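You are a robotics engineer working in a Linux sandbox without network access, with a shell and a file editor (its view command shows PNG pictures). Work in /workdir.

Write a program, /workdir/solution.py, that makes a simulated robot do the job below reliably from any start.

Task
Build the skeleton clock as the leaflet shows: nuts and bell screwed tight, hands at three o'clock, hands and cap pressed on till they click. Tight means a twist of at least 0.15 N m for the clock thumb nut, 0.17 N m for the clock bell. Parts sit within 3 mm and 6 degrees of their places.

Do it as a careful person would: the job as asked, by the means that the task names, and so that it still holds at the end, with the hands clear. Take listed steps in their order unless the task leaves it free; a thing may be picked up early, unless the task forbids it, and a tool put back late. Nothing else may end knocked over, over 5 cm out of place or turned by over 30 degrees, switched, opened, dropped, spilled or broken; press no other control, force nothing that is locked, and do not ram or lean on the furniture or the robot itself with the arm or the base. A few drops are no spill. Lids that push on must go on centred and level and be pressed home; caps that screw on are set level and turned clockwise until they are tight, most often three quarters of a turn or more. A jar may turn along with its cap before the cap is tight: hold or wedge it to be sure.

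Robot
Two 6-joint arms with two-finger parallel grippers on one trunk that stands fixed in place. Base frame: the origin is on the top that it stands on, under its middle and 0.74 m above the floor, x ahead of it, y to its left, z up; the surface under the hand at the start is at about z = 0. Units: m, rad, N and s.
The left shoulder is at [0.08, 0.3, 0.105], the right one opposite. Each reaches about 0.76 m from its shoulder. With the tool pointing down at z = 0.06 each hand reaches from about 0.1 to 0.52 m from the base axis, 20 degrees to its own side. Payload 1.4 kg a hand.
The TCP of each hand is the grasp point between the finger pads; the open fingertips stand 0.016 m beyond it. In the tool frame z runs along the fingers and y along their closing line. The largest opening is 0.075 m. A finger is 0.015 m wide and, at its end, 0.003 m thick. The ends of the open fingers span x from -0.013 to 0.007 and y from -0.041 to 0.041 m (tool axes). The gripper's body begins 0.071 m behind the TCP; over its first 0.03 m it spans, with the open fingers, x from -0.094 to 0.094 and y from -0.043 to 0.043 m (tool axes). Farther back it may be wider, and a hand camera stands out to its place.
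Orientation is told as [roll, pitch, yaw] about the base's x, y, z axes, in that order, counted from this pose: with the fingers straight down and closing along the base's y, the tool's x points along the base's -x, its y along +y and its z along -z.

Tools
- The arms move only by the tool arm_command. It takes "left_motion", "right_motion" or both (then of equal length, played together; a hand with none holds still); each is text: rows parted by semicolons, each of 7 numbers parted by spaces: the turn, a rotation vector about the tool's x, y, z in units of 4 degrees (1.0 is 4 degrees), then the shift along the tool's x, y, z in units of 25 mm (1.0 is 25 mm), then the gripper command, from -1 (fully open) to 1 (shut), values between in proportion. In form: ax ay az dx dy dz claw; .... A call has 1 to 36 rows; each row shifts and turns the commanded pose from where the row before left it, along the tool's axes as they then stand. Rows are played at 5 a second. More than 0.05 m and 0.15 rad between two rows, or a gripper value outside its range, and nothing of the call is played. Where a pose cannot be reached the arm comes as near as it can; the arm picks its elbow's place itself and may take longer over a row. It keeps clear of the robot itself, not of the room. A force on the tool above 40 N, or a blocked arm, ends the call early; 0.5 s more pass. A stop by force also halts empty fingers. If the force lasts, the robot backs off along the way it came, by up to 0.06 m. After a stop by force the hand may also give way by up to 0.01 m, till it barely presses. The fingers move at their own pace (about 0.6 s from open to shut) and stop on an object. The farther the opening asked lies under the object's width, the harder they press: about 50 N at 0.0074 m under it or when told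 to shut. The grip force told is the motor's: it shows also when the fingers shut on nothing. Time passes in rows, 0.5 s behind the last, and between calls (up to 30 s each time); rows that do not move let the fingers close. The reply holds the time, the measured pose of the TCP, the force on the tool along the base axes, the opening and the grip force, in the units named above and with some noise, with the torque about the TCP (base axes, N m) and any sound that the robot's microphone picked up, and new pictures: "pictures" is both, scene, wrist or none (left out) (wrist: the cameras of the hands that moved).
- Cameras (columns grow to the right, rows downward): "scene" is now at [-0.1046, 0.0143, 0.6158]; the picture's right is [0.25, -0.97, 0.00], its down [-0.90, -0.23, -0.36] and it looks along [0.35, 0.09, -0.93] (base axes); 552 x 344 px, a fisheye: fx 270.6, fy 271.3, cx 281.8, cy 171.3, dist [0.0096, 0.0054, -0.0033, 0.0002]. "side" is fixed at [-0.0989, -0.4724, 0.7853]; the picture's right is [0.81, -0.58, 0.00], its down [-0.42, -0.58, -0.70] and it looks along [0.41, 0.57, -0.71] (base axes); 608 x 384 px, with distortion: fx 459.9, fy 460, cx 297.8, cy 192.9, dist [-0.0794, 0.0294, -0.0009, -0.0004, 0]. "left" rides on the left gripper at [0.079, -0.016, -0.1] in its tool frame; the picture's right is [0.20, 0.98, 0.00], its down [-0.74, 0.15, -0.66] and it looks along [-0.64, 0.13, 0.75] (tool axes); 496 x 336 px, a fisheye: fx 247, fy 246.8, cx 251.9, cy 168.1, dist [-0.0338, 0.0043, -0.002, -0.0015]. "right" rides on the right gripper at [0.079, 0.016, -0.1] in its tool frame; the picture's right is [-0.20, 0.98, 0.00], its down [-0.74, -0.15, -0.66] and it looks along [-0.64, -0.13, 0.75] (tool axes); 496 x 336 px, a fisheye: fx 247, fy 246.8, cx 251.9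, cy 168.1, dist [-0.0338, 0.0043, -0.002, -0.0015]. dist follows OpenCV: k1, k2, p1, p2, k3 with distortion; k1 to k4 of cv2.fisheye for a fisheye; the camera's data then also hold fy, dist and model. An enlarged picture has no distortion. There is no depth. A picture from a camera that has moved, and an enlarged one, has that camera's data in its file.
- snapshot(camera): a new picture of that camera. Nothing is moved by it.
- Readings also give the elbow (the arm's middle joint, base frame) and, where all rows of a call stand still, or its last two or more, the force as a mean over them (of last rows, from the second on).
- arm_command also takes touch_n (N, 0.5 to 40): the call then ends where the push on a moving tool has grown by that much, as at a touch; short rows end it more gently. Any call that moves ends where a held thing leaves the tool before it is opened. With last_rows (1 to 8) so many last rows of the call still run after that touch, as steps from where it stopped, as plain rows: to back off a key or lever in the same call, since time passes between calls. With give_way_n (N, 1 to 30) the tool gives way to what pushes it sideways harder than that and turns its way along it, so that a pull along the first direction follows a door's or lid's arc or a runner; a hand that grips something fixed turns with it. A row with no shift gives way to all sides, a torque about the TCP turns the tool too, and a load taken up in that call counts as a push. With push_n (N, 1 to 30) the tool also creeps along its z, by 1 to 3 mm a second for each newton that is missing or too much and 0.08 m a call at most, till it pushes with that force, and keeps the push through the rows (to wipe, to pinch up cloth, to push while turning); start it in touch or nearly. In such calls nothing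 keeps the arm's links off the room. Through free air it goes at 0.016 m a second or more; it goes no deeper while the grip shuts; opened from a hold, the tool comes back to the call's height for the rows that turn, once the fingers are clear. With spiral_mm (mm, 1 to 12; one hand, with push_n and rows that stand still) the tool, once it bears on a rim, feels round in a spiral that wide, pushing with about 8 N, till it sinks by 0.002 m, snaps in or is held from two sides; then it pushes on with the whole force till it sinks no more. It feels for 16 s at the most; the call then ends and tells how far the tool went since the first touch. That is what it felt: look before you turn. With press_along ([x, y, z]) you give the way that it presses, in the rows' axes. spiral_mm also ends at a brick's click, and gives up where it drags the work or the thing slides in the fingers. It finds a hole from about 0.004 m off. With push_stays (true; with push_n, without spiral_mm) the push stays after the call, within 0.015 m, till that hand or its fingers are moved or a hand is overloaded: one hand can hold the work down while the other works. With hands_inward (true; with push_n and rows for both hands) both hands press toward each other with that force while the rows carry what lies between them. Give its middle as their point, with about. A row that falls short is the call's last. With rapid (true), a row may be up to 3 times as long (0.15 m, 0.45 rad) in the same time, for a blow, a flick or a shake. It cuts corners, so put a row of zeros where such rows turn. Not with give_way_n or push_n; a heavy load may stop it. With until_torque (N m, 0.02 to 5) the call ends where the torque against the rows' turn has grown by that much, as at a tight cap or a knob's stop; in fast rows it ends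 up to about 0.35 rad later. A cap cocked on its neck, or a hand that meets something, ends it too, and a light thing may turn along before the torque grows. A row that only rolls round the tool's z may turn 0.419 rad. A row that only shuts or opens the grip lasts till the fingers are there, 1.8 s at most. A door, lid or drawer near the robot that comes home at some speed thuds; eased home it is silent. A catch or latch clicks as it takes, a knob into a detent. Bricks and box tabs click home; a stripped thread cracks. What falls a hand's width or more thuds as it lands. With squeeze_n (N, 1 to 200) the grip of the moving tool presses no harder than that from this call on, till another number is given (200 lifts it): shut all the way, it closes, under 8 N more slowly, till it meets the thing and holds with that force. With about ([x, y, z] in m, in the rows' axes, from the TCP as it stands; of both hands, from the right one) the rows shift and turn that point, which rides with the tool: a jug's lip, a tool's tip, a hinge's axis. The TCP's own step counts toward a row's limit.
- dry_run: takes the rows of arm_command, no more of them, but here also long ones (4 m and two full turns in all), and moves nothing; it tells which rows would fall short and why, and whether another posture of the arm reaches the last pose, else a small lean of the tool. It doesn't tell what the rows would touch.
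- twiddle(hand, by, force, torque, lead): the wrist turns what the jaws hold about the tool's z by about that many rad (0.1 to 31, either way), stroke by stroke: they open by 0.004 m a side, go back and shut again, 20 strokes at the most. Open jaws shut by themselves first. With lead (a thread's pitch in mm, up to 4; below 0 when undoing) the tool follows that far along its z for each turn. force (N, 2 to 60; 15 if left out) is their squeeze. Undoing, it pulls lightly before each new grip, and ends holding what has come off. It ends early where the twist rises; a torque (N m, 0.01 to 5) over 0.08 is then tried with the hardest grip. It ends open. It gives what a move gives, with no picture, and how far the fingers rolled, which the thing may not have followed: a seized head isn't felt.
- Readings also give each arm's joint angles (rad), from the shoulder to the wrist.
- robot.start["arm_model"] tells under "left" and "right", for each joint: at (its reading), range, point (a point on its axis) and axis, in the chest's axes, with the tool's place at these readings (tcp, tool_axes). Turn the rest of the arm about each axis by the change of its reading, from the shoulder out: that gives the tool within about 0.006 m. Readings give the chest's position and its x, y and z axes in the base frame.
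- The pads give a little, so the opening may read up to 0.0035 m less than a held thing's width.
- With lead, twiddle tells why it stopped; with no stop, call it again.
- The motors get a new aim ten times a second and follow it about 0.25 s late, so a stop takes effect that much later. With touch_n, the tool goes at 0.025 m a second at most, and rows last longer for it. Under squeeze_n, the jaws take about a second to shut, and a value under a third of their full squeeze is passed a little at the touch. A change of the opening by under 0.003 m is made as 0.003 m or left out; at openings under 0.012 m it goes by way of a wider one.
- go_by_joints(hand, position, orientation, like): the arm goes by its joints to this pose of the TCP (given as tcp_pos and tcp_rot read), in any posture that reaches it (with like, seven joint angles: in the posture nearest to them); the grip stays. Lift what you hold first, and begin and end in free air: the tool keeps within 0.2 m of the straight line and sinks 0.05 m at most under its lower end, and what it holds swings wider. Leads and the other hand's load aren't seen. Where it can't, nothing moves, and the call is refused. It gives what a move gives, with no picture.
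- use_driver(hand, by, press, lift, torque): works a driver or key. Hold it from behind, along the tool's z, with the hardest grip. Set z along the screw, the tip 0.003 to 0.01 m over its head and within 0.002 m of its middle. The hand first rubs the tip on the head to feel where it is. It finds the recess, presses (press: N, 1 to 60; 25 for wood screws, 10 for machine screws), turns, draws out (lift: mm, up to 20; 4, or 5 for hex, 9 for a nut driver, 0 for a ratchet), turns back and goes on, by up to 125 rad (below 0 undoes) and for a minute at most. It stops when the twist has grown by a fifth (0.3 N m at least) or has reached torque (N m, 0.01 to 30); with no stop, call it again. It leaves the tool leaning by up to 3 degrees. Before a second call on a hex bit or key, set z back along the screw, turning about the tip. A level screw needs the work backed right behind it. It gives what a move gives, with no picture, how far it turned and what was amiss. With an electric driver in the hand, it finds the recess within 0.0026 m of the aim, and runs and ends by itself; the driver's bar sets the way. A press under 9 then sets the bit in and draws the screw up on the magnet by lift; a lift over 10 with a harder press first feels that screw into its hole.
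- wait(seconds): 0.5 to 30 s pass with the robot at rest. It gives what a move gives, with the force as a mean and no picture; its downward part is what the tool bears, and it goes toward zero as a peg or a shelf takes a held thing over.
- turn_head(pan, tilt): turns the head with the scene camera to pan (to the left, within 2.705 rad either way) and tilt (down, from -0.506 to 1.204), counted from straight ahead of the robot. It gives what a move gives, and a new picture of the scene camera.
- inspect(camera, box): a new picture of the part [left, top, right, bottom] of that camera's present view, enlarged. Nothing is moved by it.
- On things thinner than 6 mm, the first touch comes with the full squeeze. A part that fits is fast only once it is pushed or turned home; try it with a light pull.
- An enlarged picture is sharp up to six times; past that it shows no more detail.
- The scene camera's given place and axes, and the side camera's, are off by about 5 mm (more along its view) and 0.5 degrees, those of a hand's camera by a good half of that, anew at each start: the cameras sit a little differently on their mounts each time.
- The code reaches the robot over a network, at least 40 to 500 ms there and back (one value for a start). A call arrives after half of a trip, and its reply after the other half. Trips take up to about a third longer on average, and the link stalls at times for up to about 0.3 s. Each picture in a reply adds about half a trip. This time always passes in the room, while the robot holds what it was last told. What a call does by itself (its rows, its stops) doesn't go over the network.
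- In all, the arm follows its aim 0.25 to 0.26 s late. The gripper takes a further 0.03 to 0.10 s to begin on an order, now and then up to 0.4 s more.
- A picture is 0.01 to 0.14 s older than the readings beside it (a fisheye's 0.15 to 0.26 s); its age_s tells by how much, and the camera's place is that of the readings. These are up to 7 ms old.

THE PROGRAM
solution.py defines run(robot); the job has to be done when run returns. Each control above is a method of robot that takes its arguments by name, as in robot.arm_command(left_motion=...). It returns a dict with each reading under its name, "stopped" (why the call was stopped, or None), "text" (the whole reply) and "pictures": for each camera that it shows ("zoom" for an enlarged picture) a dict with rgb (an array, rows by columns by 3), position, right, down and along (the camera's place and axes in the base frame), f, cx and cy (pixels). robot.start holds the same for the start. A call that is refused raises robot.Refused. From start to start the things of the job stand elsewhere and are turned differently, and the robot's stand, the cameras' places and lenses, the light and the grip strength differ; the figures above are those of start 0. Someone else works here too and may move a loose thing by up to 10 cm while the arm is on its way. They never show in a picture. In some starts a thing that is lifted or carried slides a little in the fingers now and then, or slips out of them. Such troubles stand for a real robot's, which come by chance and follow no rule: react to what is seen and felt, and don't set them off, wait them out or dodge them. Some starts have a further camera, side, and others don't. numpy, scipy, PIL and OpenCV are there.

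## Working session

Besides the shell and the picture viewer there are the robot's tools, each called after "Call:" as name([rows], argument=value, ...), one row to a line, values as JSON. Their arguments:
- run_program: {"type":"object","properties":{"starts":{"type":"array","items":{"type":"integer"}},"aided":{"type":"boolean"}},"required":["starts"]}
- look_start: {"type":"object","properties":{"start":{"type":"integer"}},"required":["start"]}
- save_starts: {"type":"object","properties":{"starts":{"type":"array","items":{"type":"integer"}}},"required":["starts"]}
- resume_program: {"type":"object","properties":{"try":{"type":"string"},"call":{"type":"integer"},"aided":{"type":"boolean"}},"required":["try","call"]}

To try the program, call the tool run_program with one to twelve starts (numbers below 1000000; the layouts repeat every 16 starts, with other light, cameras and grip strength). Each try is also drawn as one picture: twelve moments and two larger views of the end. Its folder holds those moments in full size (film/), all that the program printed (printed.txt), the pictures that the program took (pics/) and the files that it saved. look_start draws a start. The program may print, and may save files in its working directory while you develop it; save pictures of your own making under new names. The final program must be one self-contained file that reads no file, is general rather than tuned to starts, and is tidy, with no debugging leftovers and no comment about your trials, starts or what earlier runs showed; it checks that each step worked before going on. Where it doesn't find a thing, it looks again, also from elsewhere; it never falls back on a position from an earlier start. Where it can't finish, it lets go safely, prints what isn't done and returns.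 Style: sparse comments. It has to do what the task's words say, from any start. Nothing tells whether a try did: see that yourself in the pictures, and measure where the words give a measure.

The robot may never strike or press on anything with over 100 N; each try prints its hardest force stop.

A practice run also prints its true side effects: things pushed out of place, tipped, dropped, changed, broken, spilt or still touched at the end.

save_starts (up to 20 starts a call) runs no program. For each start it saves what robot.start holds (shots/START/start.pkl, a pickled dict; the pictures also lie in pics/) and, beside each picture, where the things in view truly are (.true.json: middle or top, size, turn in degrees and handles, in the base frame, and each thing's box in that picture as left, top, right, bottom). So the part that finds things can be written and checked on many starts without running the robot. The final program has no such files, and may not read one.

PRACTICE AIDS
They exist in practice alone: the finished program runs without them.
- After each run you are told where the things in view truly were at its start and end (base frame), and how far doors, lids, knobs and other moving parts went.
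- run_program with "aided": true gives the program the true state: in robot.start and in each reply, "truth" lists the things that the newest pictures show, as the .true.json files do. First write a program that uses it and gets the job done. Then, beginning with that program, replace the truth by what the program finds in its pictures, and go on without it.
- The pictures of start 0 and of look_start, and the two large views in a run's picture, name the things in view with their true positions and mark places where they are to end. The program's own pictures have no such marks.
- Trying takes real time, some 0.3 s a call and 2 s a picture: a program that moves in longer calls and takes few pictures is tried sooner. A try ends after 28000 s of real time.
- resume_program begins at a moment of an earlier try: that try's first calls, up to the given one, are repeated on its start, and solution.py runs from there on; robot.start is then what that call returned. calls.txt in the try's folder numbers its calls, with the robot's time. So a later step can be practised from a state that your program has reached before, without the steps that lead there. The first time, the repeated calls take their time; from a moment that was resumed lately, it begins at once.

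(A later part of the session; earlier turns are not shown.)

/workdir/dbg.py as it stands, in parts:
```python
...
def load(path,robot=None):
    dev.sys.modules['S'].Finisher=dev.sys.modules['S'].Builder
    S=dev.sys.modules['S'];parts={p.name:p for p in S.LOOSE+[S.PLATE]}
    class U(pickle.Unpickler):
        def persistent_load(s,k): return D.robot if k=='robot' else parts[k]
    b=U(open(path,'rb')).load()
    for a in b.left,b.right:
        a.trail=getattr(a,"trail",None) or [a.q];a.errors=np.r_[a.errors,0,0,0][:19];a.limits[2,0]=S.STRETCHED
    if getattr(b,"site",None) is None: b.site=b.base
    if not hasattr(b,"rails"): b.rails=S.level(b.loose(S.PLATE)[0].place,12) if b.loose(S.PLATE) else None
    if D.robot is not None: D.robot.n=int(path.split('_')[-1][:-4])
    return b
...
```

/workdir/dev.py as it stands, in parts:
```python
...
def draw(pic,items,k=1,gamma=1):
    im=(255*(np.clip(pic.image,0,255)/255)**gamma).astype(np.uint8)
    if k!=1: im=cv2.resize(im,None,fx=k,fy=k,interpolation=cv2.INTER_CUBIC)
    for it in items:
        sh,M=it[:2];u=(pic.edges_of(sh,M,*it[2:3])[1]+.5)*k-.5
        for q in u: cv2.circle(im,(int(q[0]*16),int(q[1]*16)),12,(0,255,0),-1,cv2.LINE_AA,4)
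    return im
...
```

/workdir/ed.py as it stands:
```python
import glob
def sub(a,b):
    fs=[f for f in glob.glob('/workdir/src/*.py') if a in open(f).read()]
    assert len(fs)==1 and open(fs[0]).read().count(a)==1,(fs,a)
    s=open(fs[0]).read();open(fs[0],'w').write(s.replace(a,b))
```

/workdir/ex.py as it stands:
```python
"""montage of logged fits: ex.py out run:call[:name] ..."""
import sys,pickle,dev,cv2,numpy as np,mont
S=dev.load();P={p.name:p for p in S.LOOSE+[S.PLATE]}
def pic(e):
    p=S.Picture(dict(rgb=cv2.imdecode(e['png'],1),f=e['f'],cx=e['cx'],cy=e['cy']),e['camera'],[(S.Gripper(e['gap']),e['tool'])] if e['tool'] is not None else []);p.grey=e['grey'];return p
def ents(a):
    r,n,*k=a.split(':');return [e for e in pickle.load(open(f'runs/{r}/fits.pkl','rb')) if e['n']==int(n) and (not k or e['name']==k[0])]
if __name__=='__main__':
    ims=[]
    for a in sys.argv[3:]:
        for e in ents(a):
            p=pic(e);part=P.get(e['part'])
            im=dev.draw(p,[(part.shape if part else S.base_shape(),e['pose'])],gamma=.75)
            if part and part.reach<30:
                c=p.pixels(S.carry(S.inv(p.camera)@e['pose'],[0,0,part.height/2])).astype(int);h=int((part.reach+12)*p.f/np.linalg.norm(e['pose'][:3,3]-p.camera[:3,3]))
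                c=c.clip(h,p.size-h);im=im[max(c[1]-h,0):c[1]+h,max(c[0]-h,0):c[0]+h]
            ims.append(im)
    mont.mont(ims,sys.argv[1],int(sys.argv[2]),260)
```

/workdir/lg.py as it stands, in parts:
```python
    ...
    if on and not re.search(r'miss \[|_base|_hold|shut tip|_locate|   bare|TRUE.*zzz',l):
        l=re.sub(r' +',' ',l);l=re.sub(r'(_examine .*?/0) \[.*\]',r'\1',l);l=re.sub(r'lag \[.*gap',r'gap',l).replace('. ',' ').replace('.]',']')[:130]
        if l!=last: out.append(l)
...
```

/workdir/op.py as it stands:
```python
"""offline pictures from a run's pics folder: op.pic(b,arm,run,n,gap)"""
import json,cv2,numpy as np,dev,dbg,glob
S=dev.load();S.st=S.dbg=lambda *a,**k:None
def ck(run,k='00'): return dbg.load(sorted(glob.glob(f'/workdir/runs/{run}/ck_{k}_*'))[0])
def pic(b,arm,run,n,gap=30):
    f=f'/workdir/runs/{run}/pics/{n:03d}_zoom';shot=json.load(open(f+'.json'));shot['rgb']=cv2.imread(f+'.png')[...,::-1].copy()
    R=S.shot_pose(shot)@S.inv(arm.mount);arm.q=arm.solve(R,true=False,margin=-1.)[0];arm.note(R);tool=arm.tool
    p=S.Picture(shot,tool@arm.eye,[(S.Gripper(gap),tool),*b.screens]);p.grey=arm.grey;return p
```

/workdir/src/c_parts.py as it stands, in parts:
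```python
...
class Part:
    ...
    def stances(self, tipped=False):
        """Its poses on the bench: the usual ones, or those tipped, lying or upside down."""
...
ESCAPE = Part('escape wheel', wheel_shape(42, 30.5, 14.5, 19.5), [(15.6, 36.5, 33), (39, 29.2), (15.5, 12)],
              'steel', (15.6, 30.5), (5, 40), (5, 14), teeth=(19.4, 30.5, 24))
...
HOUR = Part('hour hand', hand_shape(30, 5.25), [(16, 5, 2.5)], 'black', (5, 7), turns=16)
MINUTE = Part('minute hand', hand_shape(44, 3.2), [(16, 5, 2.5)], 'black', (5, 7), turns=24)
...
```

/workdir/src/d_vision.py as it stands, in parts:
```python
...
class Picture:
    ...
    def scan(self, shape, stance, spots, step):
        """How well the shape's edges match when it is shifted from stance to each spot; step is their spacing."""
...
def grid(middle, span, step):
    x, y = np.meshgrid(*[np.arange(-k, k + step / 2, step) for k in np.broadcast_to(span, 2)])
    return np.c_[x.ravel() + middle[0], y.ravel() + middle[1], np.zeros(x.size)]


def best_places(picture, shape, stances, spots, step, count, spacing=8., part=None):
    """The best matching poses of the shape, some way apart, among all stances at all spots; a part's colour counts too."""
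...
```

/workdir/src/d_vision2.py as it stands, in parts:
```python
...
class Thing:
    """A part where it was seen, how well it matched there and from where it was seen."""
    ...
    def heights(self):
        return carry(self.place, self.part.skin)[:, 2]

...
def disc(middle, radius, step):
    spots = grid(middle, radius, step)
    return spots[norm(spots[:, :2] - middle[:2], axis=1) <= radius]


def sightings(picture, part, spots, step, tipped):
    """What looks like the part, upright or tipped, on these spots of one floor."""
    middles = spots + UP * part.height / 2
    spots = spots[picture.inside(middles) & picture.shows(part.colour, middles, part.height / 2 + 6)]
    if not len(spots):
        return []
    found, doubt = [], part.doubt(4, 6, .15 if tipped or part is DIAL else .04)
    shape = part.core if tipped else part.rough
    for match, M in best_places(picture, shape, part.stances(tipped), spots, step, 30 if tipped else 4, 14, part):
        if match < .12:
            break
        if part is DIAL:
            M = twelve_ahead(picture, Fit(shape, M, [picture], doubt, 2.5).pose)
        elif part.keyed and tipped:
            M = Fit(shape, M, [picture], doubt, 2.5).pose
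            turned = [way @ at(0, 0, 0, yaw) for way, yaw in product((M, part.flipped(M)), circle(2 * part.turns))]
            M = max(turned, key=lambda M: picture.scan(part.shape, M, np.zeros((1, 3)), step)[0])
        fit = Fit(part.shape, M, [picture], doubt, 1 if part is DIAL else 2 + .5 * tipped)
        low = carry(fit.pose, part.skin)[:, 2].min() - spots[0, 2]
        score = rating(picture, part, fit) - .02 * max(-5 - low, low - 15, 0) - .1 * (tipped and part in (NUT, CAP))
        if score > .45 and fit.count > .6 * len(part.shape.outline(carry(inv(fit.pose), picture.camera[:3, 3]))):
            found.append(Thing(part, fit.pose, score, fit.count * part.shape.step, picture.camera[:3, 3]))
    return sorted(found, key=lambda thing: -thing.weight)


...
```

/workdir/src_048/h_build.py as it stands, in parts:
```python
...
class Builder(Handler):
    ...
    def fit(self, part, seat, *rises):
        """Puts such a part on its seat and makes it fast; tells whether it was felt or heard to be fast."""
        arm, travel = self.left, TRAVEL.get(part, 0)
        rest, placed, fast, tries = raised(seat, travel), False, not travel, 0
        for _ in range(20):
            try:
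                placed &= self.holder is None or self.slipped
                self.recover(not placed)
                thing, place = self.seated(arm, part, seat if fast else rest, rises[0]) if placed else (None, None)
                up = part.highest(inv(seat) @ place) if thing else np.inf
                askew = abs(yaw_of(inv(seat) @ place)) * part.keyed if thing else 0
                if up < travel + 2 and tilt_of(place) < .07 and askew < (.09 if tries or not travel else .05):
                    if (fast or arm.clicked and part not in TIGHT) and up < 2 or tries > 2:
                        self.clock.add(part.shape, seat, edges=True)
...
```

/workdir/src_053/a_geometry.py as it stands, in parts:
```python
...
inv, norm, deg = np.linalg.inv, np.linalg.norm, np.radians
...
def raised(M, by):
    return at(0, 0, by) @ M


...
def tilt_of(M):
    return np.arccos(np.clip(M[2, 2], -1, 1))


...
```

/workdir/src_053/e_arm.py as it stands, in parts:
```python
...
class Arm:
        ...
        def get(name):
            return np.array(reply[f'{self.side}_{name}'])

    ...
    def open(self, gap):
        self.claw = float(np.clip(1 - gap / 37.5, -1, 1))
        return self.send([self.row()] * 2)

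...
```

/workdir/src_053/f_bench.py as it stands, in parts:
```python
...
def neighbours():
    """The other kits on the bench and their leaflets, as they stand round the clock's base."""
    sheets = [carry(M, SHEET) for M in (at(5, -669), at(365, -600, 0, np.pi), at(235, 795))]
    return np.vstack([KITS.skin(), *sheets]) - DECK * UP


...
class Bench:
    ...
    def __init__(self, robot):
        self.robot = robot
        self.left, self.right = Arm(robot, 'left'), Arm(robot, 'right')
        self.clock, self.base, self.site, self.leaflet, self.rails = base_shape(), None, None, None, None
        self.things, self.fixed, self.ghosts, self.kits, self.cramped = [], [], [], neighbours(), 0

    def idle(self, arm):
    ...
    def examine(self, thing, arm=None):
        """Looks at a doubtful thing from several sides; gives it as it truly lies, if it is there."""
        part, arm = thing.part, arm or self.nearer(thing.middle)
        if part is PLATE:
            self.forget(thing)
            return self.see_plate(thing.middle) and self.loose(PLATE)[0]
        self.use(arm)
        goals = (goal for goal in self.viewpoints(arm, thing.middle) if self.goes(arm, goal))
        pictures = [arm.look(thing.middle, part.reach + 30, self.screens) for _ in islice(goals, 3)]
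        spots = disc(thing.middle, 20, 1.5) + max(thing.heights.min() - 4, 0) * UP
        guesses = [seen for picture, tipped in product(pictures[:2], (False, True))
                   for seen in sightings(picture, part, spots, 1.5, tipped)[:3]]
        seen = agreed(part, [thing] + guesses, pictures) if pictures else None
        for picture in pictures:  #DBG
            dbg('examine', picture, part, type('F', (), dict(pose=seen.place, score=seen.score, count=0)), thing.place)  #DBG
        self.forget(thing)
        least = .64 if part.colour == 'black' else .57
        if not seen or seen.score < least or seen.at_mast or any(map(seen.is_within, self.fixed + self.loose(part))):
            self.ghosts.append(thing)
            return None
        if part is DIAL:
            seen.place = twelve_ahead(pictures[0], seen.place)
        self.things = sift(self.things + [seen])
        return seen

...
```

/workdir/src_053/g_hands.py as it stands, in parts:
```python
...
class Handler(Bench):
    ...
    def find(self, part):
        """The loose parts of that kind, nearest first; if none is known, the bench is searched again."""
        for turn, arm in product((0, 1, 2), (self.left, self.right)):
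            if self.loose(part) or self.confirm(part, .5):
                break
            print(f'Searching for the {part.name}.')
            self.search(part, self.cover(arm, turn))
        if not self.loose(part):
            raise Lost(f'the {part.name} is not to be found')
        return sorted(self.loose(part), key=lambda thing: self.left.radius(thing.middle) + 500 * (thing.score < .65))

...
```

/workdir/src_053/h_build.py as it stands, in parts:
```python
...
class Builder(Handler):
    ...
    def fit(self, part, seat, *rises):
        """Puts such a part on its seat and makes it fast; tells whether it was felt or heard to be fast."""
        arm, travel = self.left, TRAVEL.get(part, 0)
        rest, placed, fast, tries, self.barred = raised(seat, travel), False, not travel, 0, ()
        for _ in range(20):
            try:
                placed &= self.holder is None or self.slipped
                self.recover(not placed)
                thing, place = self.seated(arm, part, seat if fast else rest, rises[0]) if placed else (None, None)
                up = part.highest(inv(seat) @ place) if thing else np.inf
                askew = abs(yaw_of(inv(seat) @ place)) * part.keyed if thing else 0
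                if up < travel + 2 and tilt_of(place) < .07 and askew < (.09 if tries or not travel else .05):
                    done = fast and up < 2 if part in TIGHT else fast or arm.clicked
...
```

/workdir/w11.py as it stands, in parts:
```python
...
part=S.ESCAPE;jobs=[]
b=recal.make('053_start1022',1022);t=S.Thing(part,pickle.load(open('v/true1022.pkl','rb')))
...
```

View /workdir/v/a.png

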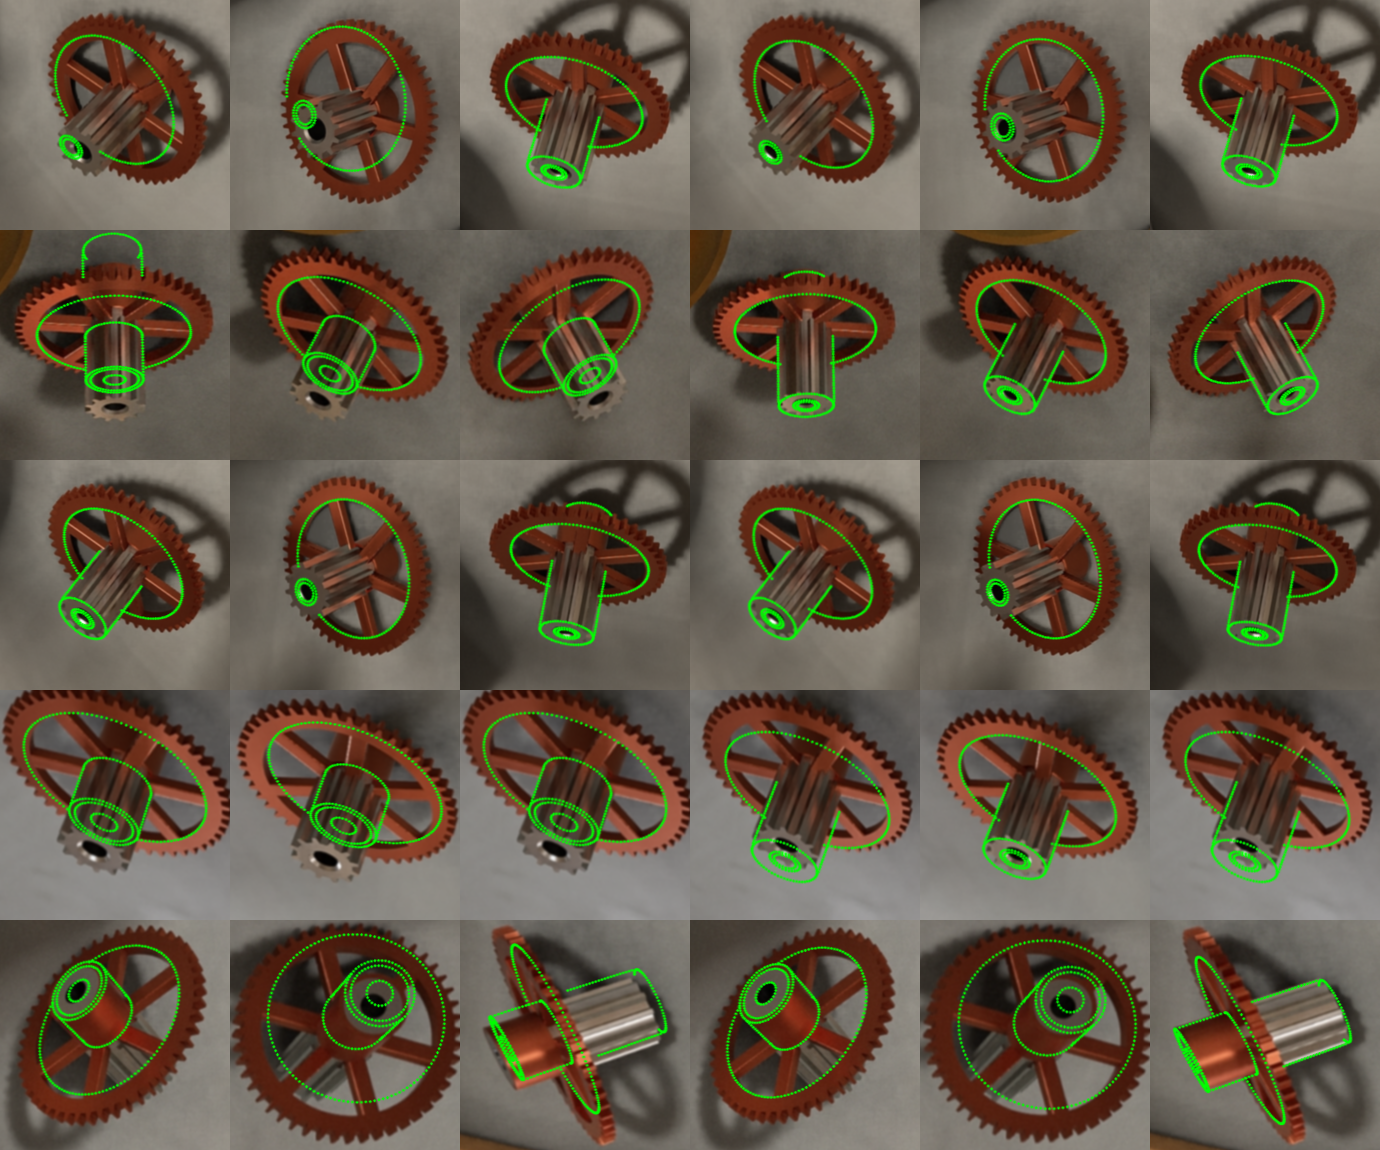

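```bash
cd /workdir && export OMP_NUM_THREADS=1 OPENBLAS_NUM_THREADS=1 && cat > w13.py <<'EOF'
import sys,glob,pickle,numpy as np,dev,cv2
import op,recal
S=op.S;part=S.ESCAPE
run='051_start102';b=op.ck(run,'03');t=S.Thing(part,[l for l in pickle.load(open(f'runs/{run}/fits.pkl','rb')) if l['n']==844][0]['pose'])
print(t.middle,t.heights.min(),np.degrees(S.tilt_of(t.place)));out=[]
for n in (405,408,483,496,617,620,626,794,809):
    p=op.pic(b,b.left,run,n,28);spots=S.disc(t.middle*(1,1,0)-(10,15,0),80,1.6)
    L=S.best_places(p,part.core,part.stances(True),spots,1.6,150,14,part)
    hit=[(i,round(s,2),round(S.norm(S.Thing(part,M).middle-t.middle)),round(float(M[:3,2]@t.place[:3,2]),2)) for i,(s,M) in enumerate(L) if S.norm(S.Thing(part,M).middle-t.middle)<14 and M[:3,2]@t.place[:3,2]>.9]
    sh=S.grid((0,0),8,.8);print(n,'top %.2f 30th %.2f'%(L[0][0],L[29][0]),hit[:3],'true %.2f'%p.scan(part.core,t.place,sh,1.6).max())
    out.append(cv2.resize(dev.draw(p,[(part.core,M) for _,M in L[:3]])[...,::-1],(460,460)))
cv2.imwrite('v/a.png',np.vstack([np.hstack(out[i:i+3]) for i in range(0,len(out),3)]))
EOF
python w13.py
```

```text
[330.07 551.95  19.  ] 0.8181617131132697 81.32053335474869
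405 top 0.28 30th 0.22 [(34, np.float64(0.22), 7, 0.91), (50, np.float64(0.2), 3, 0.99), (69, np.float64(0.2), 3, 0.99)] true 0.21
408 top 0.28 30th 0.20 [(4, np.float64(0.26), 5, 0.99), (8, np.float64(0.23), 3, 0.99), (34, np.float64(0.2), 3, 0.94)] true 0.26
483 top 0.28 30th 0.21 [(30, np.float64(0.21), 8, 0.94), (43, np.float64(0.2), 5, 0.99), (101, np.float64(0.18), 7, 0.99)] true 0.26
496 top 0.29 30th 0.21 [(12, np.float64(0.23), 5, 0.97), (63, np.float64(0.19), 4, 0.99), (91, np.float64(0.18), 5, 0.91)] true 0.18
617 top 0.35 30th 0.23 [(55, np.float64(0.22), 3, 0.99), (81, np.float64(0.21), 6, 0.99), (84, np.float64(0.21), 10, 0.91)] true 0.24
620 top 0.28 30th 0.21 [(57, np.float64(0.19), 3, 0.99), (94, np.float64(0.18), 10, 0.91), (122, np.float64(0.17), 4, 0.97)] true 0.23
626 top 0.25 30th 0.19 [(5, np.float64(0.22), 6, 0.97), (124, np.float64(0.17), 7, 0.96)] true 0.21
794 top 0.34 30th 0.19 [(0, np.float64(0.34), 4, 0.97), (1, np.float64(0.27), 3, 0.99), (3, np.float64(0.24), 6, 0.96)] true 0.32
809 top 0.30 30th 0.20 [(10, np.float64(0.23), 6, 0.98), (16, np.float64(0.22), 3, 0.99), (27, np.float64(0.2), 12, 0.91)] true 0.22
```

View /workdir/v/a.png

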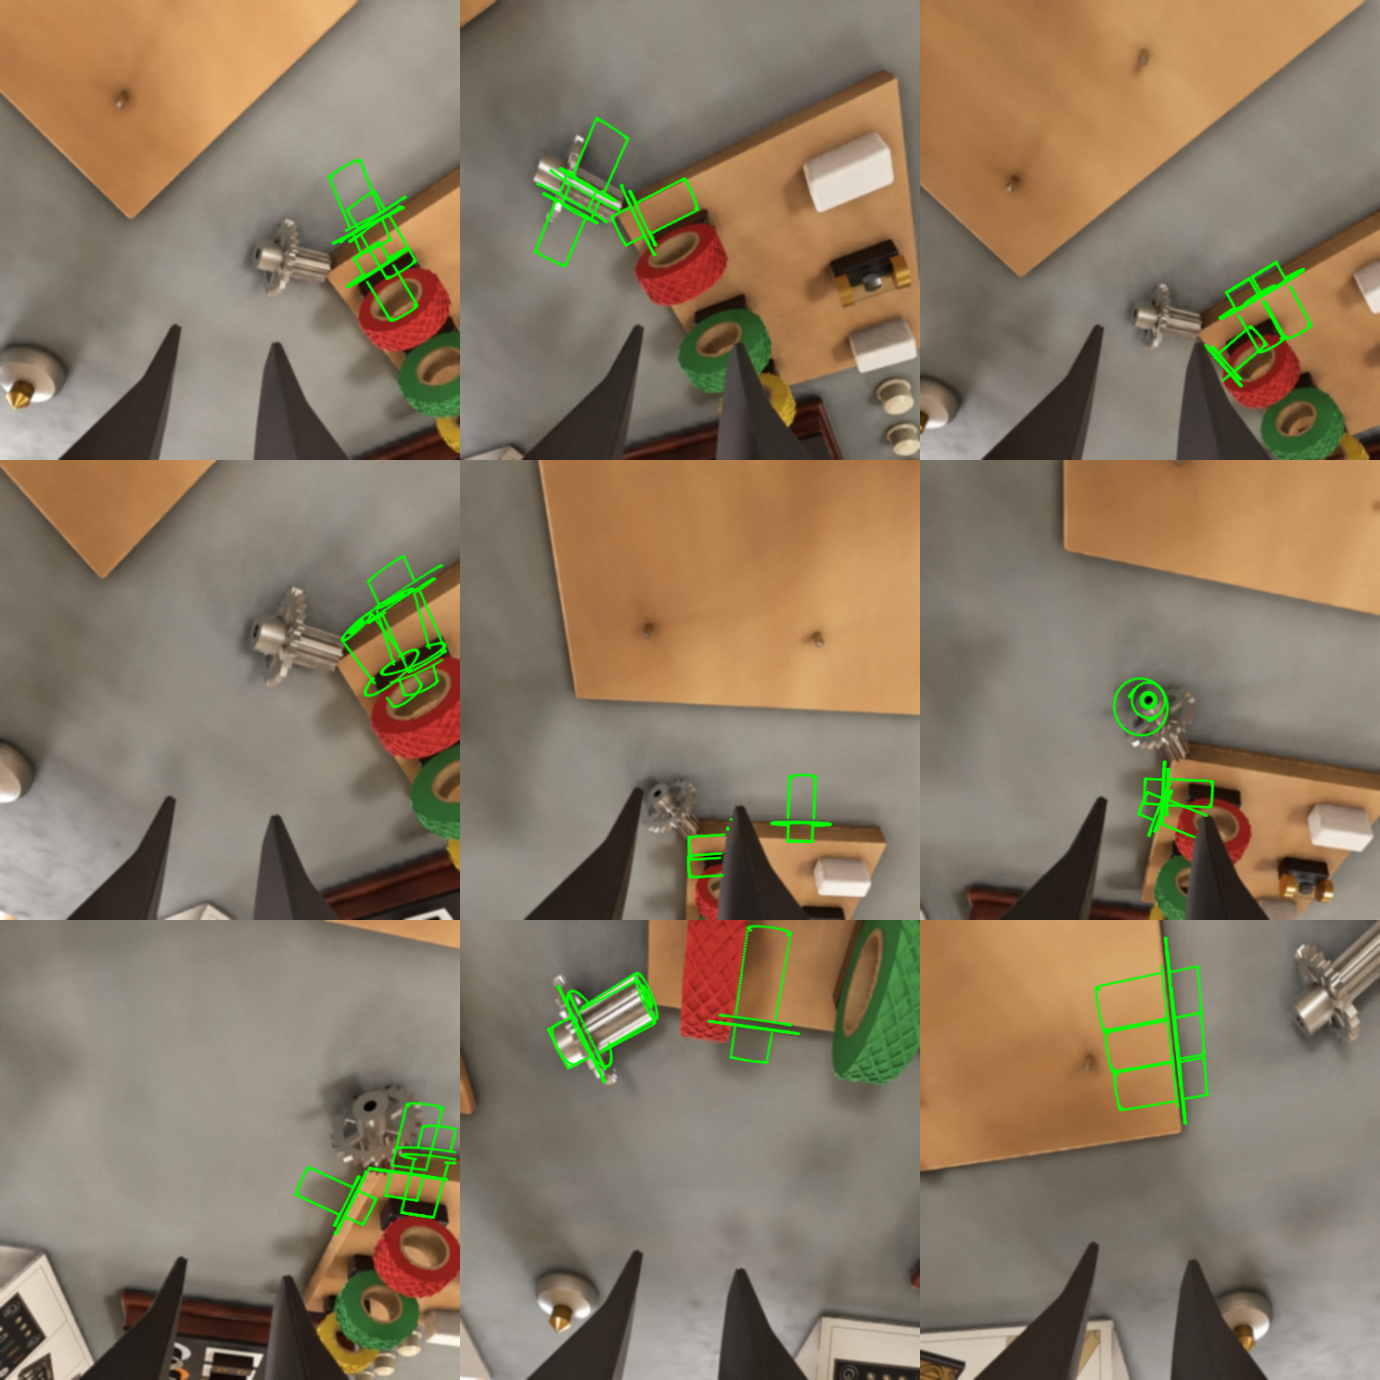

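```bash
cd /workdir && export OMP_NUM_THREADS=1 OPENBLAS_NUM_THREADS=1 && python - <<'EOF'
from ed import sub
sub('''    shape = part.core if tipped else part.rough
    for match, M in best_places(picture, shape, part.stances(tipped), spots, step, 30 if tipped else 4, 14, part):
''','''    shape, count = (part.core, 90 if part is ESCAPE else 30) if tipped else (part.rough, 4)
    for match, M in best_places(picture, shape, part.stances(tipped), spots, step, count, 14, part):
''')
sub('''        least = .64 if part.colour == 'black' else .57
''','''        least = {HOUR: .64, MINUTE: .64, ESCAPE: .5}.get(part, .57) - self.lenience
''')
sub('''        self.things, self.fixed, self.ghosts, self.kits, self.cramped = [], [], [], neighbours(), 0
''','''        self.things, self.fixed, self.ghosts, self.kits = [], [], [], neighbours()
        self.cramped = self.lenience = 0
''')
sub('''if none is known, the bench is searched again."""''','''if none is known, the bench is searched, less strictly each time."""''')
sub('''            print(f'Searching for the {part.name}.')
''','''            print(f'Searching for the {part.name}.')
            self.lenience = max(self.lenience, .05 * turn)
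''')
sub('''        rest, placed, fast, tries, self.barred = raised(seat, travel), False, not travel, 0, ()
''','''        rest, placed, fast, tries = raised(seat, travel), False, not travel, 0
        self.barred, self.lenience = (), 0
''')
s=open('dbg.py').read()
if 'lenience' not in s: open('dbg.py','w').write(s.replace('    if getattr(b,"site",None) is None','    b.lenience=getattr(b,"lenience",0)\n    if getattr(b,"site",None) is None'))
EOF
time python w11.py src | cut -d';' -f1 | tr '\n' '|'; cat sol_main.py; cat pack.py; cat rep.py | head -30
```

```text
458: found 0.55 bad 0.00|477: found 0.59 bad 0.00|480: found 0.57 bad 0.00|534: found 0.55 bad 0.00|546: found 0.58 bad 0.00|710: found 0.52 bad 0.00|729: found 0.60 bad 0.00|738: found 0.62 bad 0.00|966: found 0.64 bad 0.00|969: found 0.75 bad 0.00|405: found 0.00 bad 0.00|408: found 0.55 bad 0.45|483: found 0.00 bad 0.50|496: found 0.48 bad 0.46|617: found 0.74 bad 0.50|620: found 0.76 bad 0.51|626: found 0.63 bad 0.00|794: found 0.55 bad 0.00|809: found 0.45 bad 0.00|import sys; sys.path.insert(0,'/workdir')
import xrun,dbg,numpy as np
CK={};STEPS=range(19);P=.08;SCREW=False;LIMIT=2100
def main(S,R,b):
    dbg.inject(S,R,P,LIMIT+R.n);steps=S.steps();lost=0
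    if not SCREW: steps=[(s[0],S.raised(s[1],S.TRAVEL[s[0]]),*s[2:]) if s[0] in S.TIGHT else s for s in steps];S.TRAVEL.pop(S.NUT);S.TRAVEL.pop(S.BELL)
    try:
        if b.base is None: b.survey();dbg.things(b);dbg.save(b,'00')
        for i in STEPS:
            if i<len(b.fixed) and len(STEPS)==19: continue
            try:
                if not b.fit(*steps[i]): print('NOT FAST')
            except S.Lost as e:
                print('Stopped',e);lost+=1;b.fixed.append(S.Thing(steps[i][0],b.base@steps[i][1]));b.cramped=0
                if lost>1: return
            dbg.save(b,'%02d'%(i+1))
        print('BUILT' if not lost else 'NOT BUILT')
    finally:
        if len(STEPS): b.withdraw()
def run(robot): xrun.go(robot,main,CK or None)
"""writes a self-contained logging version to solution.py"""
import dev
mods={k:open(k+'.py').read() for k in ('dev','harness','dbg','xrun')}
mods['dev']=mods['dev'].replace("def source(): return ''.join(open(f).read() for f in sorted(glob.glob('/workdir/src/*.py')))","def source(): return "+repr(dev.source()))
assert '/workdir/src' not in mods['dev']
open('solution.py','w').write('''import sys,types
for name,text in %r.items():
    sys.modules[name]=m=types.ModuleType(name);exec(compile(text,name,'exec'),m.__dict__)
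import xrun,dbg
def main(S,R,b):
    fit,survey=S.Builder.fit,S.Builder.survey
    def fit2(self,*a):
        r=fit(self,*a);dbg.save(self,'%%02d'%%len(self.fixed));return r
    def survey2(self):
        survey(self);dbg.things(self);dbg.save(self,'00')
    S.Builder.fit,S.Builder.survey=fit2,survey2
    dbg.inject(S,R,0,3200);S.run(R)
def run(robot): xrun.go(robot,main)
'''%mods)
"""compact report of a run: python rep.py 038 [start]"""
import sys,glob,re
for d in sorted(glob.glob(f'/workdir/runs/{sys.argv[1]}_start{sys.argv[2] if len(sys.argv)>2 else "*"}')):
    try: L=open(d+'/out.txt').read().split('\n')
    except FileNotFoundError: continue
    print('#####',d.split('/')[-1],len(L),'lines');out=[];last='';ck=''
    for l in L:
        if l.startswith('== checkpoint'): ck=l.split()[2];last=l
        elif l.startswith(('Trying','Searching','NOT','BUILT','S.','While','Not','Stop','Trace','The ')) or 'Error' in l or 'EVENT' in l and ' snap ' not in l or '  STOP' in l:
            if 'injected drop' in l or 'left the tool; the commanded pose is now the measured one.' in l or 'thud [' in re.sub(' +',' ',l): continue
            out.append(f'{ck}: '+re.sub(' +',' ',l.replace('Trying again: ',''))[:110])
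    n=int(sys.argv[3]) if len(sys.argv)>3 else 14
    print('\n'.join(out if len(out)<=n else out[:n-4]+['...%d more'%(len(out)-n)]+out[-4:]));print(last)
real	0m53.754s
user	1m42.502s
sys	0m0.306s
```

```bash
cd /workdir && diff -rq src src_053; grep -n "lenience" src/*.py | cut -c1-160; cmp solution.py tidy_v1.py && echo "solution is v1"; ls runs | tail -3; cat xrun.py
```

```text
Files src/b_shapes.py and src_053/b_shapes.py differ
Files src/c_parts.py and src_053/c_parts.py differ
Files src/d_vision.py and src_053/d_vision.py differ
Files src/d_vision2.py and src_053/d_vision2.py differ
Files src/f_bench.py and src_053/f_bench.py differ
Files src/g_hands.py and src_053/g_hands.py differ
Files src/h_build.py and src_053/h_build.py differ
src/f_bench.py:43:        self.cramped = self.lenience = 0
src/f_bench.py:276:        least = {HOUR: .64, MINUTE: .64, ESCAPE: .5}.get(part, .57) - self.lenience
src/g_hands.py:87:            self.lenience = max(self.lenience, .05 * turn)
src/h_build.py:241:        self.barred, self.lenience = (), 0
solution is v1
053_start1018
053_start1022
053_start1023
"""dev-only: run an experiment function with output to out.txt"""
import dev,dbg,traceback,contextlib,numpy as np
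def go(robot,fn,ck=None):
    S=dev.load();R=dbg.install(S,robot)
    with open('out.txt','w',1) as fh, contextlib.redirect_stdout(fh):
      try: fn(S,R,dbg.load('/workdir/runs/'+ck) if ck else S.Builder(R))
      except Exception: traceback.print_exc(file=fh)
      finally: dbg.finish()
def truth(R,name,near=None,cam='left'):
    r=R.snapshot(camera=cam);ts=[t for t in r.get('truth',[]) if name in str(t.get('name'))]
    if near is not None: ts=sorted(ts,key=lambda t:np.linalg.norm(1000*np.array(t['centre'][:2])-near[:2]))[:1]
    return [{k:v for k,v in t.items() if k not in('box','name','size','boxes')} for t in ts] or str(r.get('truth'))[:300]
```

```bash
cd /workdir && export OMP_NUM_THREADS=1 OPENBLAS_NUM_THREADS=1 && python build.py tidy_v2.py && python -c "import tidy_v2" && diff tidy_v1.py tidy_v2.py | grep -c '^[<>]' && timeout 400 python sim.py 052_start108 2>&1 | tail -3; sed -i 's/^CK={};STEPS=.*/CK={};STEPS=range(5);P=.33;SCREW=False;LIMIT=1150/' sol_main.py && sed -n 3p sol_main.py && cp sol_main.py solution.py
```

```text
undefined set()
unused set()
unused attrs set()
tidy_v2.py 2152 lines; longest 145
58
052_start108 bar:L.10/.98 | bra:L.25/.93 | cop:L.10/.84 | esc:L.10/.99 | anc:L-.05/.50 | pil:L.25/.97 | pil:L.18/.81 | pil:L.18/.86 | pil:L1.00/.37 put6 L.18/.90 | fro:L.25/.74 | thu:L.18/.93 sw35 | thu:L-.20/.79 sw35 | thu:L.10/.89 sw35 | thu:R-.60/.61 put L-.05/.92 sw35 | bel:L.25/.96 sw35 sw14 | dia:R.10/.94 Trying again: there is no clear way. R.32/.93 put6 L.10/.99 | hou:R.40/.90 put L.10/.76 | min:R.10/.98 put L.18/.79 | cap:R-.20/.85 put L.10/.61
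CK={};STEPS=range(5);P=.33;SCREW=False;LIMIT=1150
```

Call:
run_program(starts=[1022,130,137,140], aided=true)

```text
start 1022: the program ran to its end; ended at 1250 s after 713 calls; force stops 0; side effects: none; picture: runs/056_start1022/film.png
truly, at the start (base frame, m): spring barrel middle [0.361, 0.244, 0.018], turned -89.0 degrees; large brass wheel middle [0.467, 0.213, 0.017], turned -82.0 degrees; copper wheel middle [0.147, 0.187, 0.019], turned 0.0 degrees; steel escape wheel middle [0.15, 0.295, 0.021], turned -158.0 degrees; blue anchor middle [0.463, 0.521, 0.021], turned 175.0 degrees; clock pillar middle [0.287, 0.414, 0.032], turned -153.0 degrees; clock pillar middle [0.292, 0.466, 0.022], turned 65.0 degrees; clock pillar middle [0.158, 0.46, 0.022], turned 102.0 degrees; clock pillar middle [0.17, -0.026, 0.022], turned -21.0 degrees; front plate middle [0.394, -0.112, 0.014], turned -76.0 degrees; enamel clock face middle [0.438, -0.304, 0.009], turned -175.0 degrees; clock thumb nut middle [0.251, -0.041, 0.007], turned 102.0 degrees; clock thumb nut middle [0.189, -0.125, 0.007], turned -4.0 degrees; clock thumb nut middle [0.231, -0.113, 0.007], turned 175.0 degrees; clock thumb nut middle [0.115, -0.187, 0.007], turned -169.0 degrees; short hour hand middle [0.261, -0.29, 0.005], turned -123.0 degrees
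truly, at the end (base frame, m): spring barrel middle [0.252, 0.08, 0.033], turned 105.0 degrees; large brass wheel middle [0.295, 0.08, 0.042], turned 157.0 degrees; copper wheel middle [0.322, 0.053, 0.044], turned 115.0 degrees; steel escape wheel middle [0.344, 0.08, 0.046], turned 124.0 degrees; blue anchor middle [0.368, 0.081, 0.046], turned -91.0 degrees; clock pillar middle [0.287, 0.414, 0.032], turned -153.0 degrees; clock pillar middle [0.292, 0.466, 0.022], turned 65.0 degrees; clock pillar middle [0.158, 0.46, 0.022], turned 102.0 degrees; clock pillar middle [0.17, -0.026, 0.022], turned -21.0 degrees; front plate middle [0.394, -0.112, 0.014], turned -76.0 degrees; enamel clock face middle [0.438, -0.304, 0.009], turned -175.0 degrees; clock thumb nut middle [0.251, -0.041, 0.007], turned 102.0 degrees; clock thumb nut middle [0.189, -0.125, 0.007], turned -4.0 degrees; clock thumb nut middle [0.231, -0.113, 0.007], turned 175.0 degrees; clock thumb nut middle [0.115, -0.187, 0.007], turned -169.0 degrees; short hour hand middle [0.261, -0.29, 0.005], turned -123.0 degrees

start 130: the program ran to its end; ended at 811 s after 519 calls; force stops 0; side effects: none; picture: runs/056_start130/film.png
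truly, at the start (base frame, m): spring barrel middle [0.358, 0.515, 0.018], turned -60.0 degrees; large brass wheel middle [0.452, 0.653, 0.017], turned 89.0 degrees; copper wheel middle [0.26, 0.367, 0.029], turned 115.0 degrees; steel escape wheel middle [0.375, 0.639, 0.021], turned 96.0 degrees; blue anchor middle [0.342, 0.094, 0.021], turned -132.0 degrees; clock pillar middle [0.444, 0.59, 0.022], turned 1.0 degrees; clock pillar middle [0.454, 0.354, 0.022], turned 88.0 degrees; clock pillar middle [0.463, 0.409, 0.022], turned 108.0 degrees; clock pillar middle [0.452, 0.502, 0.022], turned -134.0 degrees; front plate middle [0.411, 0.049, 0.014], turned -95.0 degrees; enamel clock face middle [0.434, -0.103, 0.015], turned -76.0 degrees; clock thumb nut middle [0.273, 0.062, 0.007], turned 11.0 degrees; clock thumb nut middle [0.182, 0.038, 0.007], turned -171.0 degrees; clock thumb nut middle [0.037, 0.088, 0.007], turned -77.0 degrees; clock thumb nut middle [0.239, 0.012, 0.007], turned -49.0 degrees; short hour hand middle [0.257, -0.079, 0.005], turned -23.0 degrees
truly, at the end (base frame, m): spring barrel middle [0.252, 0.23, 0.033], turned -30.0 degrees; large brass wheel middle [0.295, 0.23, 0.042], turned 28.0 degrees; copper wheel middle [0.322, 0.203, 0.044], turned 8.0 degrees; steel escape wheel middle [0.343, 0.23, 0.046], turned -6.0 degrees; blue anchor middle [0.368, 0.23, 0.046], turned -90.0 degrees; clock pillar middle [0.444, 0.59, 0.022], turned 1.0 degrees; clock pillar middle [0.454, 0.354, 0.022], turned 88.0 degrees; clock pillar middle [0.463, 0.409, 0.022], turned 108.0 degrees; clock pillar middle [0.452, 0.502, 0.022], turned -134.0 degrees; front plate middle [0.411, 0.049, 0.014], turned -95.0 degrees; enamel clock face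 middle [0.434, -0.103, 0.015], turned -76.0 degrees; clock thumb nut middle [0.273, 0.062, 0.007], turned 11.0 degrees; clock thumb nut middle [0.182, 0.038, 0.007], turned -171.0 degrees; clock thumb nut middle [0.037, 0.088, 0.007], turned -77.0 degrees; clock thumb nut middle [0.239, 0.012, 0.007], turned -49.0 degrees; short hour hand middle [0.257, -0.079, 0.005], turned -23.0 degrees

start 137: the program ran to its end; ended at 826 s after 558 calls; force stops 0; side effects: none; picture: runs/056_start137/film.png
truly, at the start (base frame, m): spring barrel middle [0.186, 0.487, 0.014], turned 169.0 degrees; large brass wheel middle [0.433, 0.278, 0.018], turned 109.0 degrees; copper wheel middle [0.331, 0.366, 0.029], turned -20.0 degrees; steel escape wheel middle [0.105, 0.18, 0.021], turned 105.0 degrees; blue anchor middle [0.373, 0.561, 0.021], turned -34.0 degrees; clock pillar middle [0.347, 0.303, 0.032], turned 180.0 degrees; clock pillar middle [0.475, 0.483, 0.022], turned -135.0 degrees; clock pillar middle [0.138, 0.287, 0.022], turned -120.0 degrees; clock pillar middle [0.127, 0.118, 0.022], turned 11.0 degrees; front plate middle [0.394, -0.043, 0.014], turned -87.0 degrees; enamel clock face middle [0.458, -0.187, 0.015], turned -84.0 degrees; clock thumb nut middle [0.122, 0.035, 0.007], turned 62.0 degrees; clock thumb nut middle [0.257, -0.013, 0.007], turned 65.0 degrees; clock thumb nut middle [0.183, -0.027, 0.007], turned -70.0 degrees; clock thumb nut middle [0.079, -0.107, 0.007], turned 149.0 degrees; short hour hand middle [0.194, -0.147, 0.005], turned -100.0 degrees
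truly, at the end (base frame, m): spring barrel middle [0.252, 0.13, 0.033], turned 52.0 degrees; large brass wheel middle [0.295, 0.13, 0.042], turned 7.0 degrees; copper wheel middle [0.322, 0.103, 0.044], turned 126.0 degrees; steel escape wheel middle [0.344, 0.13, 0.046], turned -157.0 degrees; blue anchor middle [0.368, 0.13, 0.046], turned -90.0 degrees; clock pillar middle [0.347, 0.303, 0.032], turned 180.0 degrees; clock pillar middle [0.475, 0.483, 0.022], turned -135.0 degrees; clock pillar middle [0.138, 0.287, 0.022], turned -120.0 degrees; clock pillar middle [0.127, 0.118, 0.022], turned 11.0 degrees; front plate middle [0.394, -0.043, 0.014], turned -87.0 degrees; enamel clock face middle [0.458, -0.187, 0.015], turned -84.0 degrees; clock thumb nut middle [0.122, 0.035, 0.007], turned 62.0 degrees; clock thumb nut middle [0.257, -0.013, 0.007], turned 65.0 degrees; clock thumb nut middle [0.183, -0.027, 0.007], turned -70.0 degrees; clock thumb nut middle [0.079, -0.107, 0.007], turned 149.0 degrees; short hour hand middle [0.194, -0.147, 0.005], turned -100.0 degrees

start 140: the program ran to its end; ended at 1688 s after 1059 calls; force stops 0; side effects: none; picture: runs/056_start140/film.png
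truly, at the start (base frame, m): spring barrel middle [0.375, 0.45, 0.018], turned -90.0 degrees; large brass wheel middle [0.416, 0.343, 0.027], turned -130.0 degrees; copper wheel middle [0.137, 0.422, 0.019], turned -39.0 degrees; steel escape wheel middle [0.281, 0.477, 0.031], turned 14.0 degrees; blue anchor middle [0.154, 0.206, 0.021], turned 120.0 degrees; clock pillar middle [0.445, 0.56, 0.022], turned -54.0 degrees; clock pillar middle [0.65, 0.364, 0.022], turned 164.0 degrees; clock pillar middle [0.488, 0.228, 0.022], turned -135.0 degrees; clock pillar middle [0.209, 0.537, 0.022], turned 177.0 degrees; front plate middle [0.4, -0.061, 0.014], turned -90.0 degrees; enamel clock face middle [0.426, -0.255, 0.01], turned -171.0 degrees; clock thumb nut middle [0.174, 0.042, 0.007], turned 35.0 degrees; clock thumb nut middle [0.188, -0.068, 0.007], turned 67.0 degrees; clock thumb nut middle [0.267, -0.062, 0.007], turned -150.0 degrees; clock thumb nut middle [0.113, -0.223, 0.007], turned -101.0 degrees; short hour hand middle [0.264, -0.244, 0.005], turned 69.0 degrees
truly, at the end (base frame, m): spring barrel middle [0.252, 0.13, 0.033], turned 72.0 degrees; large brass wheel middle [0.295, 0.13, 0.042], turned -67.0 degrees; copper wheel middle [0.323, 0.102, 0.044], turned -113.0 degrees; steel escape wheel middle [0.343, 0.13, 0.046], turned 39.0 degrees; blue anchor middle [0.367, 0.13, 0.046], turned -90.0 degrees; clock pillar middle [0.445, 0.56, 0.022], turned -54.0 degrees; clock pillar middle [0.65, 0.364, 0.022], turned 164.0 degrees; clock pillar middle [0.488, 0.228, 0.022], turned -135.0 degrees; clock pillar middle [0.209, 0.537, 0.022], turned 177.0 degrees; front plate middle [0.4, -0.061, 0.014], turned -90.0 degrees; enamel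 clock face middle [0.426, -0.255, 0.01], turned -171.0 degrees; clock thumb nut middle [0.174, 0.042, 0.007], turned 35.0 degrees; clock thumb nut middle [0.188, -0.068, 0.007], turned 67.0 degrees; clock thumb nut middle [0.267, -0.062, 0.007], turned -150.0 degrees; clock thumb nut middle [0.113, -0.223, 0.007], turned -101.0 degrees; short hour hand middle [0.264, -0.244, 0.005], turned 69.0 degrees
```

```bash
cd /workdir && cp tidy_v2.py solution.py && python rep.py 056 '*' 24; for d in runs/056_*; do echo $d; grep -E "_examine" $d/out.txt | awk '{print $1,$2,$3,$NF}' | uniq | sed 's/_examine//; s#/0##' | tr '\n' '|'; echo; done
```

```text
##### 056_start1022 259 lines
02:  EVENT INJECTED drop at row 7 of 17 [299. 65. 164.] None
02: Searching for the copper wheel.
02:  EVENT INJECTED drop at row 6 of 20 [107. -56. 95.] None
02: there is no clear way.
03:  EVENT INJECTED drop at row 12 of 16 [345. 80. 105.] None
05: BUILT
== checkpoint 05 711 t=1244 cpu=308
##### 056_start130 207 lines
00:  EVENT INJECTED drop at row 28 of 48 [257. 236. 155.] None
02:  EVENT INJECTED drop at row 5 of 19 [312. 315. 132.] None
05: BUILT
== checkpoint 05 517 t=806 cpu=140
##### 056_start137 202 lines
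00:  EVENT INJECTED drop at row 5 of 43 [184. 476. 154.] None
02: the copper wheel has turned in the fingers.
05: BUILT
== checkpoint 05 556 t=821 cpu=287
##### 056_start140 335 lines
00:  EVENT INJECTED drop at row 33 of 49 [235. 157. 155.] None
00:  EVENT 353 None stopped in row 5 (left hand): the held thing left the tool; the commanded pose i [103. 118. 56
00: the barrel has slipped from the fingers.
01:  EVENT INJECTED drop at row 24 of 28 [294. 127. 149.] None
01: the brass wheel lies otherwise than it seemed.
01: Searching for the brass wheel.
03:  EVENT 597 None stopped in row 9 (left hand): the held thing left the tool; the commanded pose i [343. 129. 12
03: the escape wheel has slipped from the fingers.
04: the anchor is not where it was.
04:  EVENT INJECTED drop at row 19 of 24 [113. 550. 24.] None
04:  EVENT INJECTED drop at row 4 of 16 [188. 9. 111.] None
04: Searching for the anchor.
04: Searching for the anchor.
04: Searching for the anchor.
05: BUILT
== checkpoint 05 1057 t=1684 cpu=404
runs/056_start1022
0243 pillar 0.85 tilt0|0252 pillar 0.84 tilt1|0261 pillar 0.82 tilt1|0270 pillar 0.86 tilt1|0279 thumb 0.83 tilt2|0290 dial 0.93 tilt8|0293 thumb 0.53 tilt46|0302 thumb 0.39 tilt82|0311 thumb 0.36 tilt88|0443 copper 0.93 tilt180|0484 copper 0.97 tilt50|0523 copper 0.91 tilt50|0568 copper 0.99 tilt1|0640 escape 0.91 tilt1|
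runs/056_start130
0230 pillar 0.90 tilt1|0239 pillar 0.88 tilt1|0248 pillar 0.89 tilt1|0257 pillar 0.87 tilt0|0266 thumb 0.85 tilt2|0303 barrel 1.02 tilt21|0413 copper 1.02 tilt29|
runs/056_start137
0233 barrel 0.95 tilt11|0242 anchor 0.69 tilt1|0251 pillar 0.81 tilt0|0260 pillar 0.79 tilt0|0269 pillar 0.81 tilt0|0278 pillar 0.78 tilt0|0289 thumb 0.87 tilt1|0300 thumb 0.75 tilt1|0309 thumb 0.71 tilt2|0318 thumb 0.72 tilt1|0327 bell 0.65 tilt0|0336 brass 0.94 tilt21|0368 barrel 0.93 tilt2|
runs/056_start140
0230 pillar 0.76 tilt1|0239 pillar 0.85 tilt1|0248 pillar 0.79 tilt1|0257 pillar 0.83 tilt1|0266 thumb 0.76 tilt3|0275 bell 0.68 tilt1|0286 dial 0.87 tilt9|0341 barrel 0.93 tilt1|0368 barrel 0.91 tilt1|0442 brass 0.72 tilt180|0460 brass 0.12 tilt172|0501 brass 0.98 tilt0|0619 anchor 0.65 tilt90|0671 anchor 0.68 tilt91|0706 anchor -0.24 tilt10|0718 anchor 0.72 tilt68|0758 anchor 0.67 tilt0|0790 anchor 0.71 tilt90|0830 anchor -0.21 tilt9|0842 anchor 0.75 tilt67|0869 anchor 0.76 tilt67|0997 anchor 0.75 tilt67|
```

```bash
cd /workdir && export OMP_NUM_THREADS=1 OPENBLAS_NUM_THREADS=1 && grep -nE -A14 "0442_examine" runs/056_start140/out.txt | tail -16 | cut -c1-170; echo ...; sed -n '/0830_examine/,/0997_examine/p' runs/056_start140/out.txt | cut -c1-170 | uniq -w 24 | head -50; python ex.py v/a.png 6 056_start1022:293 056_start140:442 056_start140:460 056_start140:501 056_start140:830 056_start140:869 056_start140:997
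```

```text
93:   0442_examine brass  0.72/0 [1.8 -0.8 7.0 -0.1 -0.1 134.9] tilt180
94:   0442_examine brass  0.72/0 [1.8 -0.8 7.0 -0.1 -0.1 134.9] tilt180
95-plan brass wheel [321.  98.  30.] 0.72 tilt 180 merit 0.0
96-   bare [115. -10.   0.] 1129 0.0
97-pick right brass wheel [321.  98.  30.] tilt 180 waist 2 lean 1.00 merit 0.72
98-   0451_locate brass  0.68/145 [-16.0 20.8 8.6 6.2 -4.3 0.0] tilt172
99-   0460_examine brass  0.12/0 [1.8 4.2 1.7 -4.1 -3.4 0.0] tilt172
100-   0460_examine brass  0.12/0 [1.8 4.2 1.7 -4.1 -3.4 0.0] tilt172
101-   0460_examine brass  0.12/0 [1.8 4.2 1.7 -4.1 -3.4 0.0] tilt172
102-Trying again: the brass wheel lies otherwise than it seemed.
103-Searching for the brass wheel.
104-   0501_examine brass  0.98/0 [0.2 0.2 0.1 -0.3 0.0 0.0] tilt0
105-   0501_examine brass  0.98/0 [0.2 0.2 0.1 -0.3 0.0 0.0] tilt0
106-   0501_examine brass  0.98/0 [0.2 0.2 0.1 -0.3 0.0 0.0] tilt0
107-plan brass wheel [295. 243.  15.] 0.98 tilt 0 merit 0.79
108-pick left brass wheel [295. 243.  15.] tilt 0 waist 0 lean 0.25 merit 0.95
...
   0830_examine anchor -0.21/0 [0.3 -0.1 -2.2 -0.1 0.5 -2.0] tilt9
   0842_examine anchor 0.75/0 [0.8 -0.2 1.0 -0.6 0.4 0.5] tilt67
Searching for the anchor.
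   0869_examine anchor 0.76/0 [0.1 -0.8 0.6 -1.1 -0.5 0.7] tilt67
Searching for the anchor.
   0997_examine anchor 0.75/0 [0.8 -1.3 1.0 -0.0 0.1 0.1] tilt67
```

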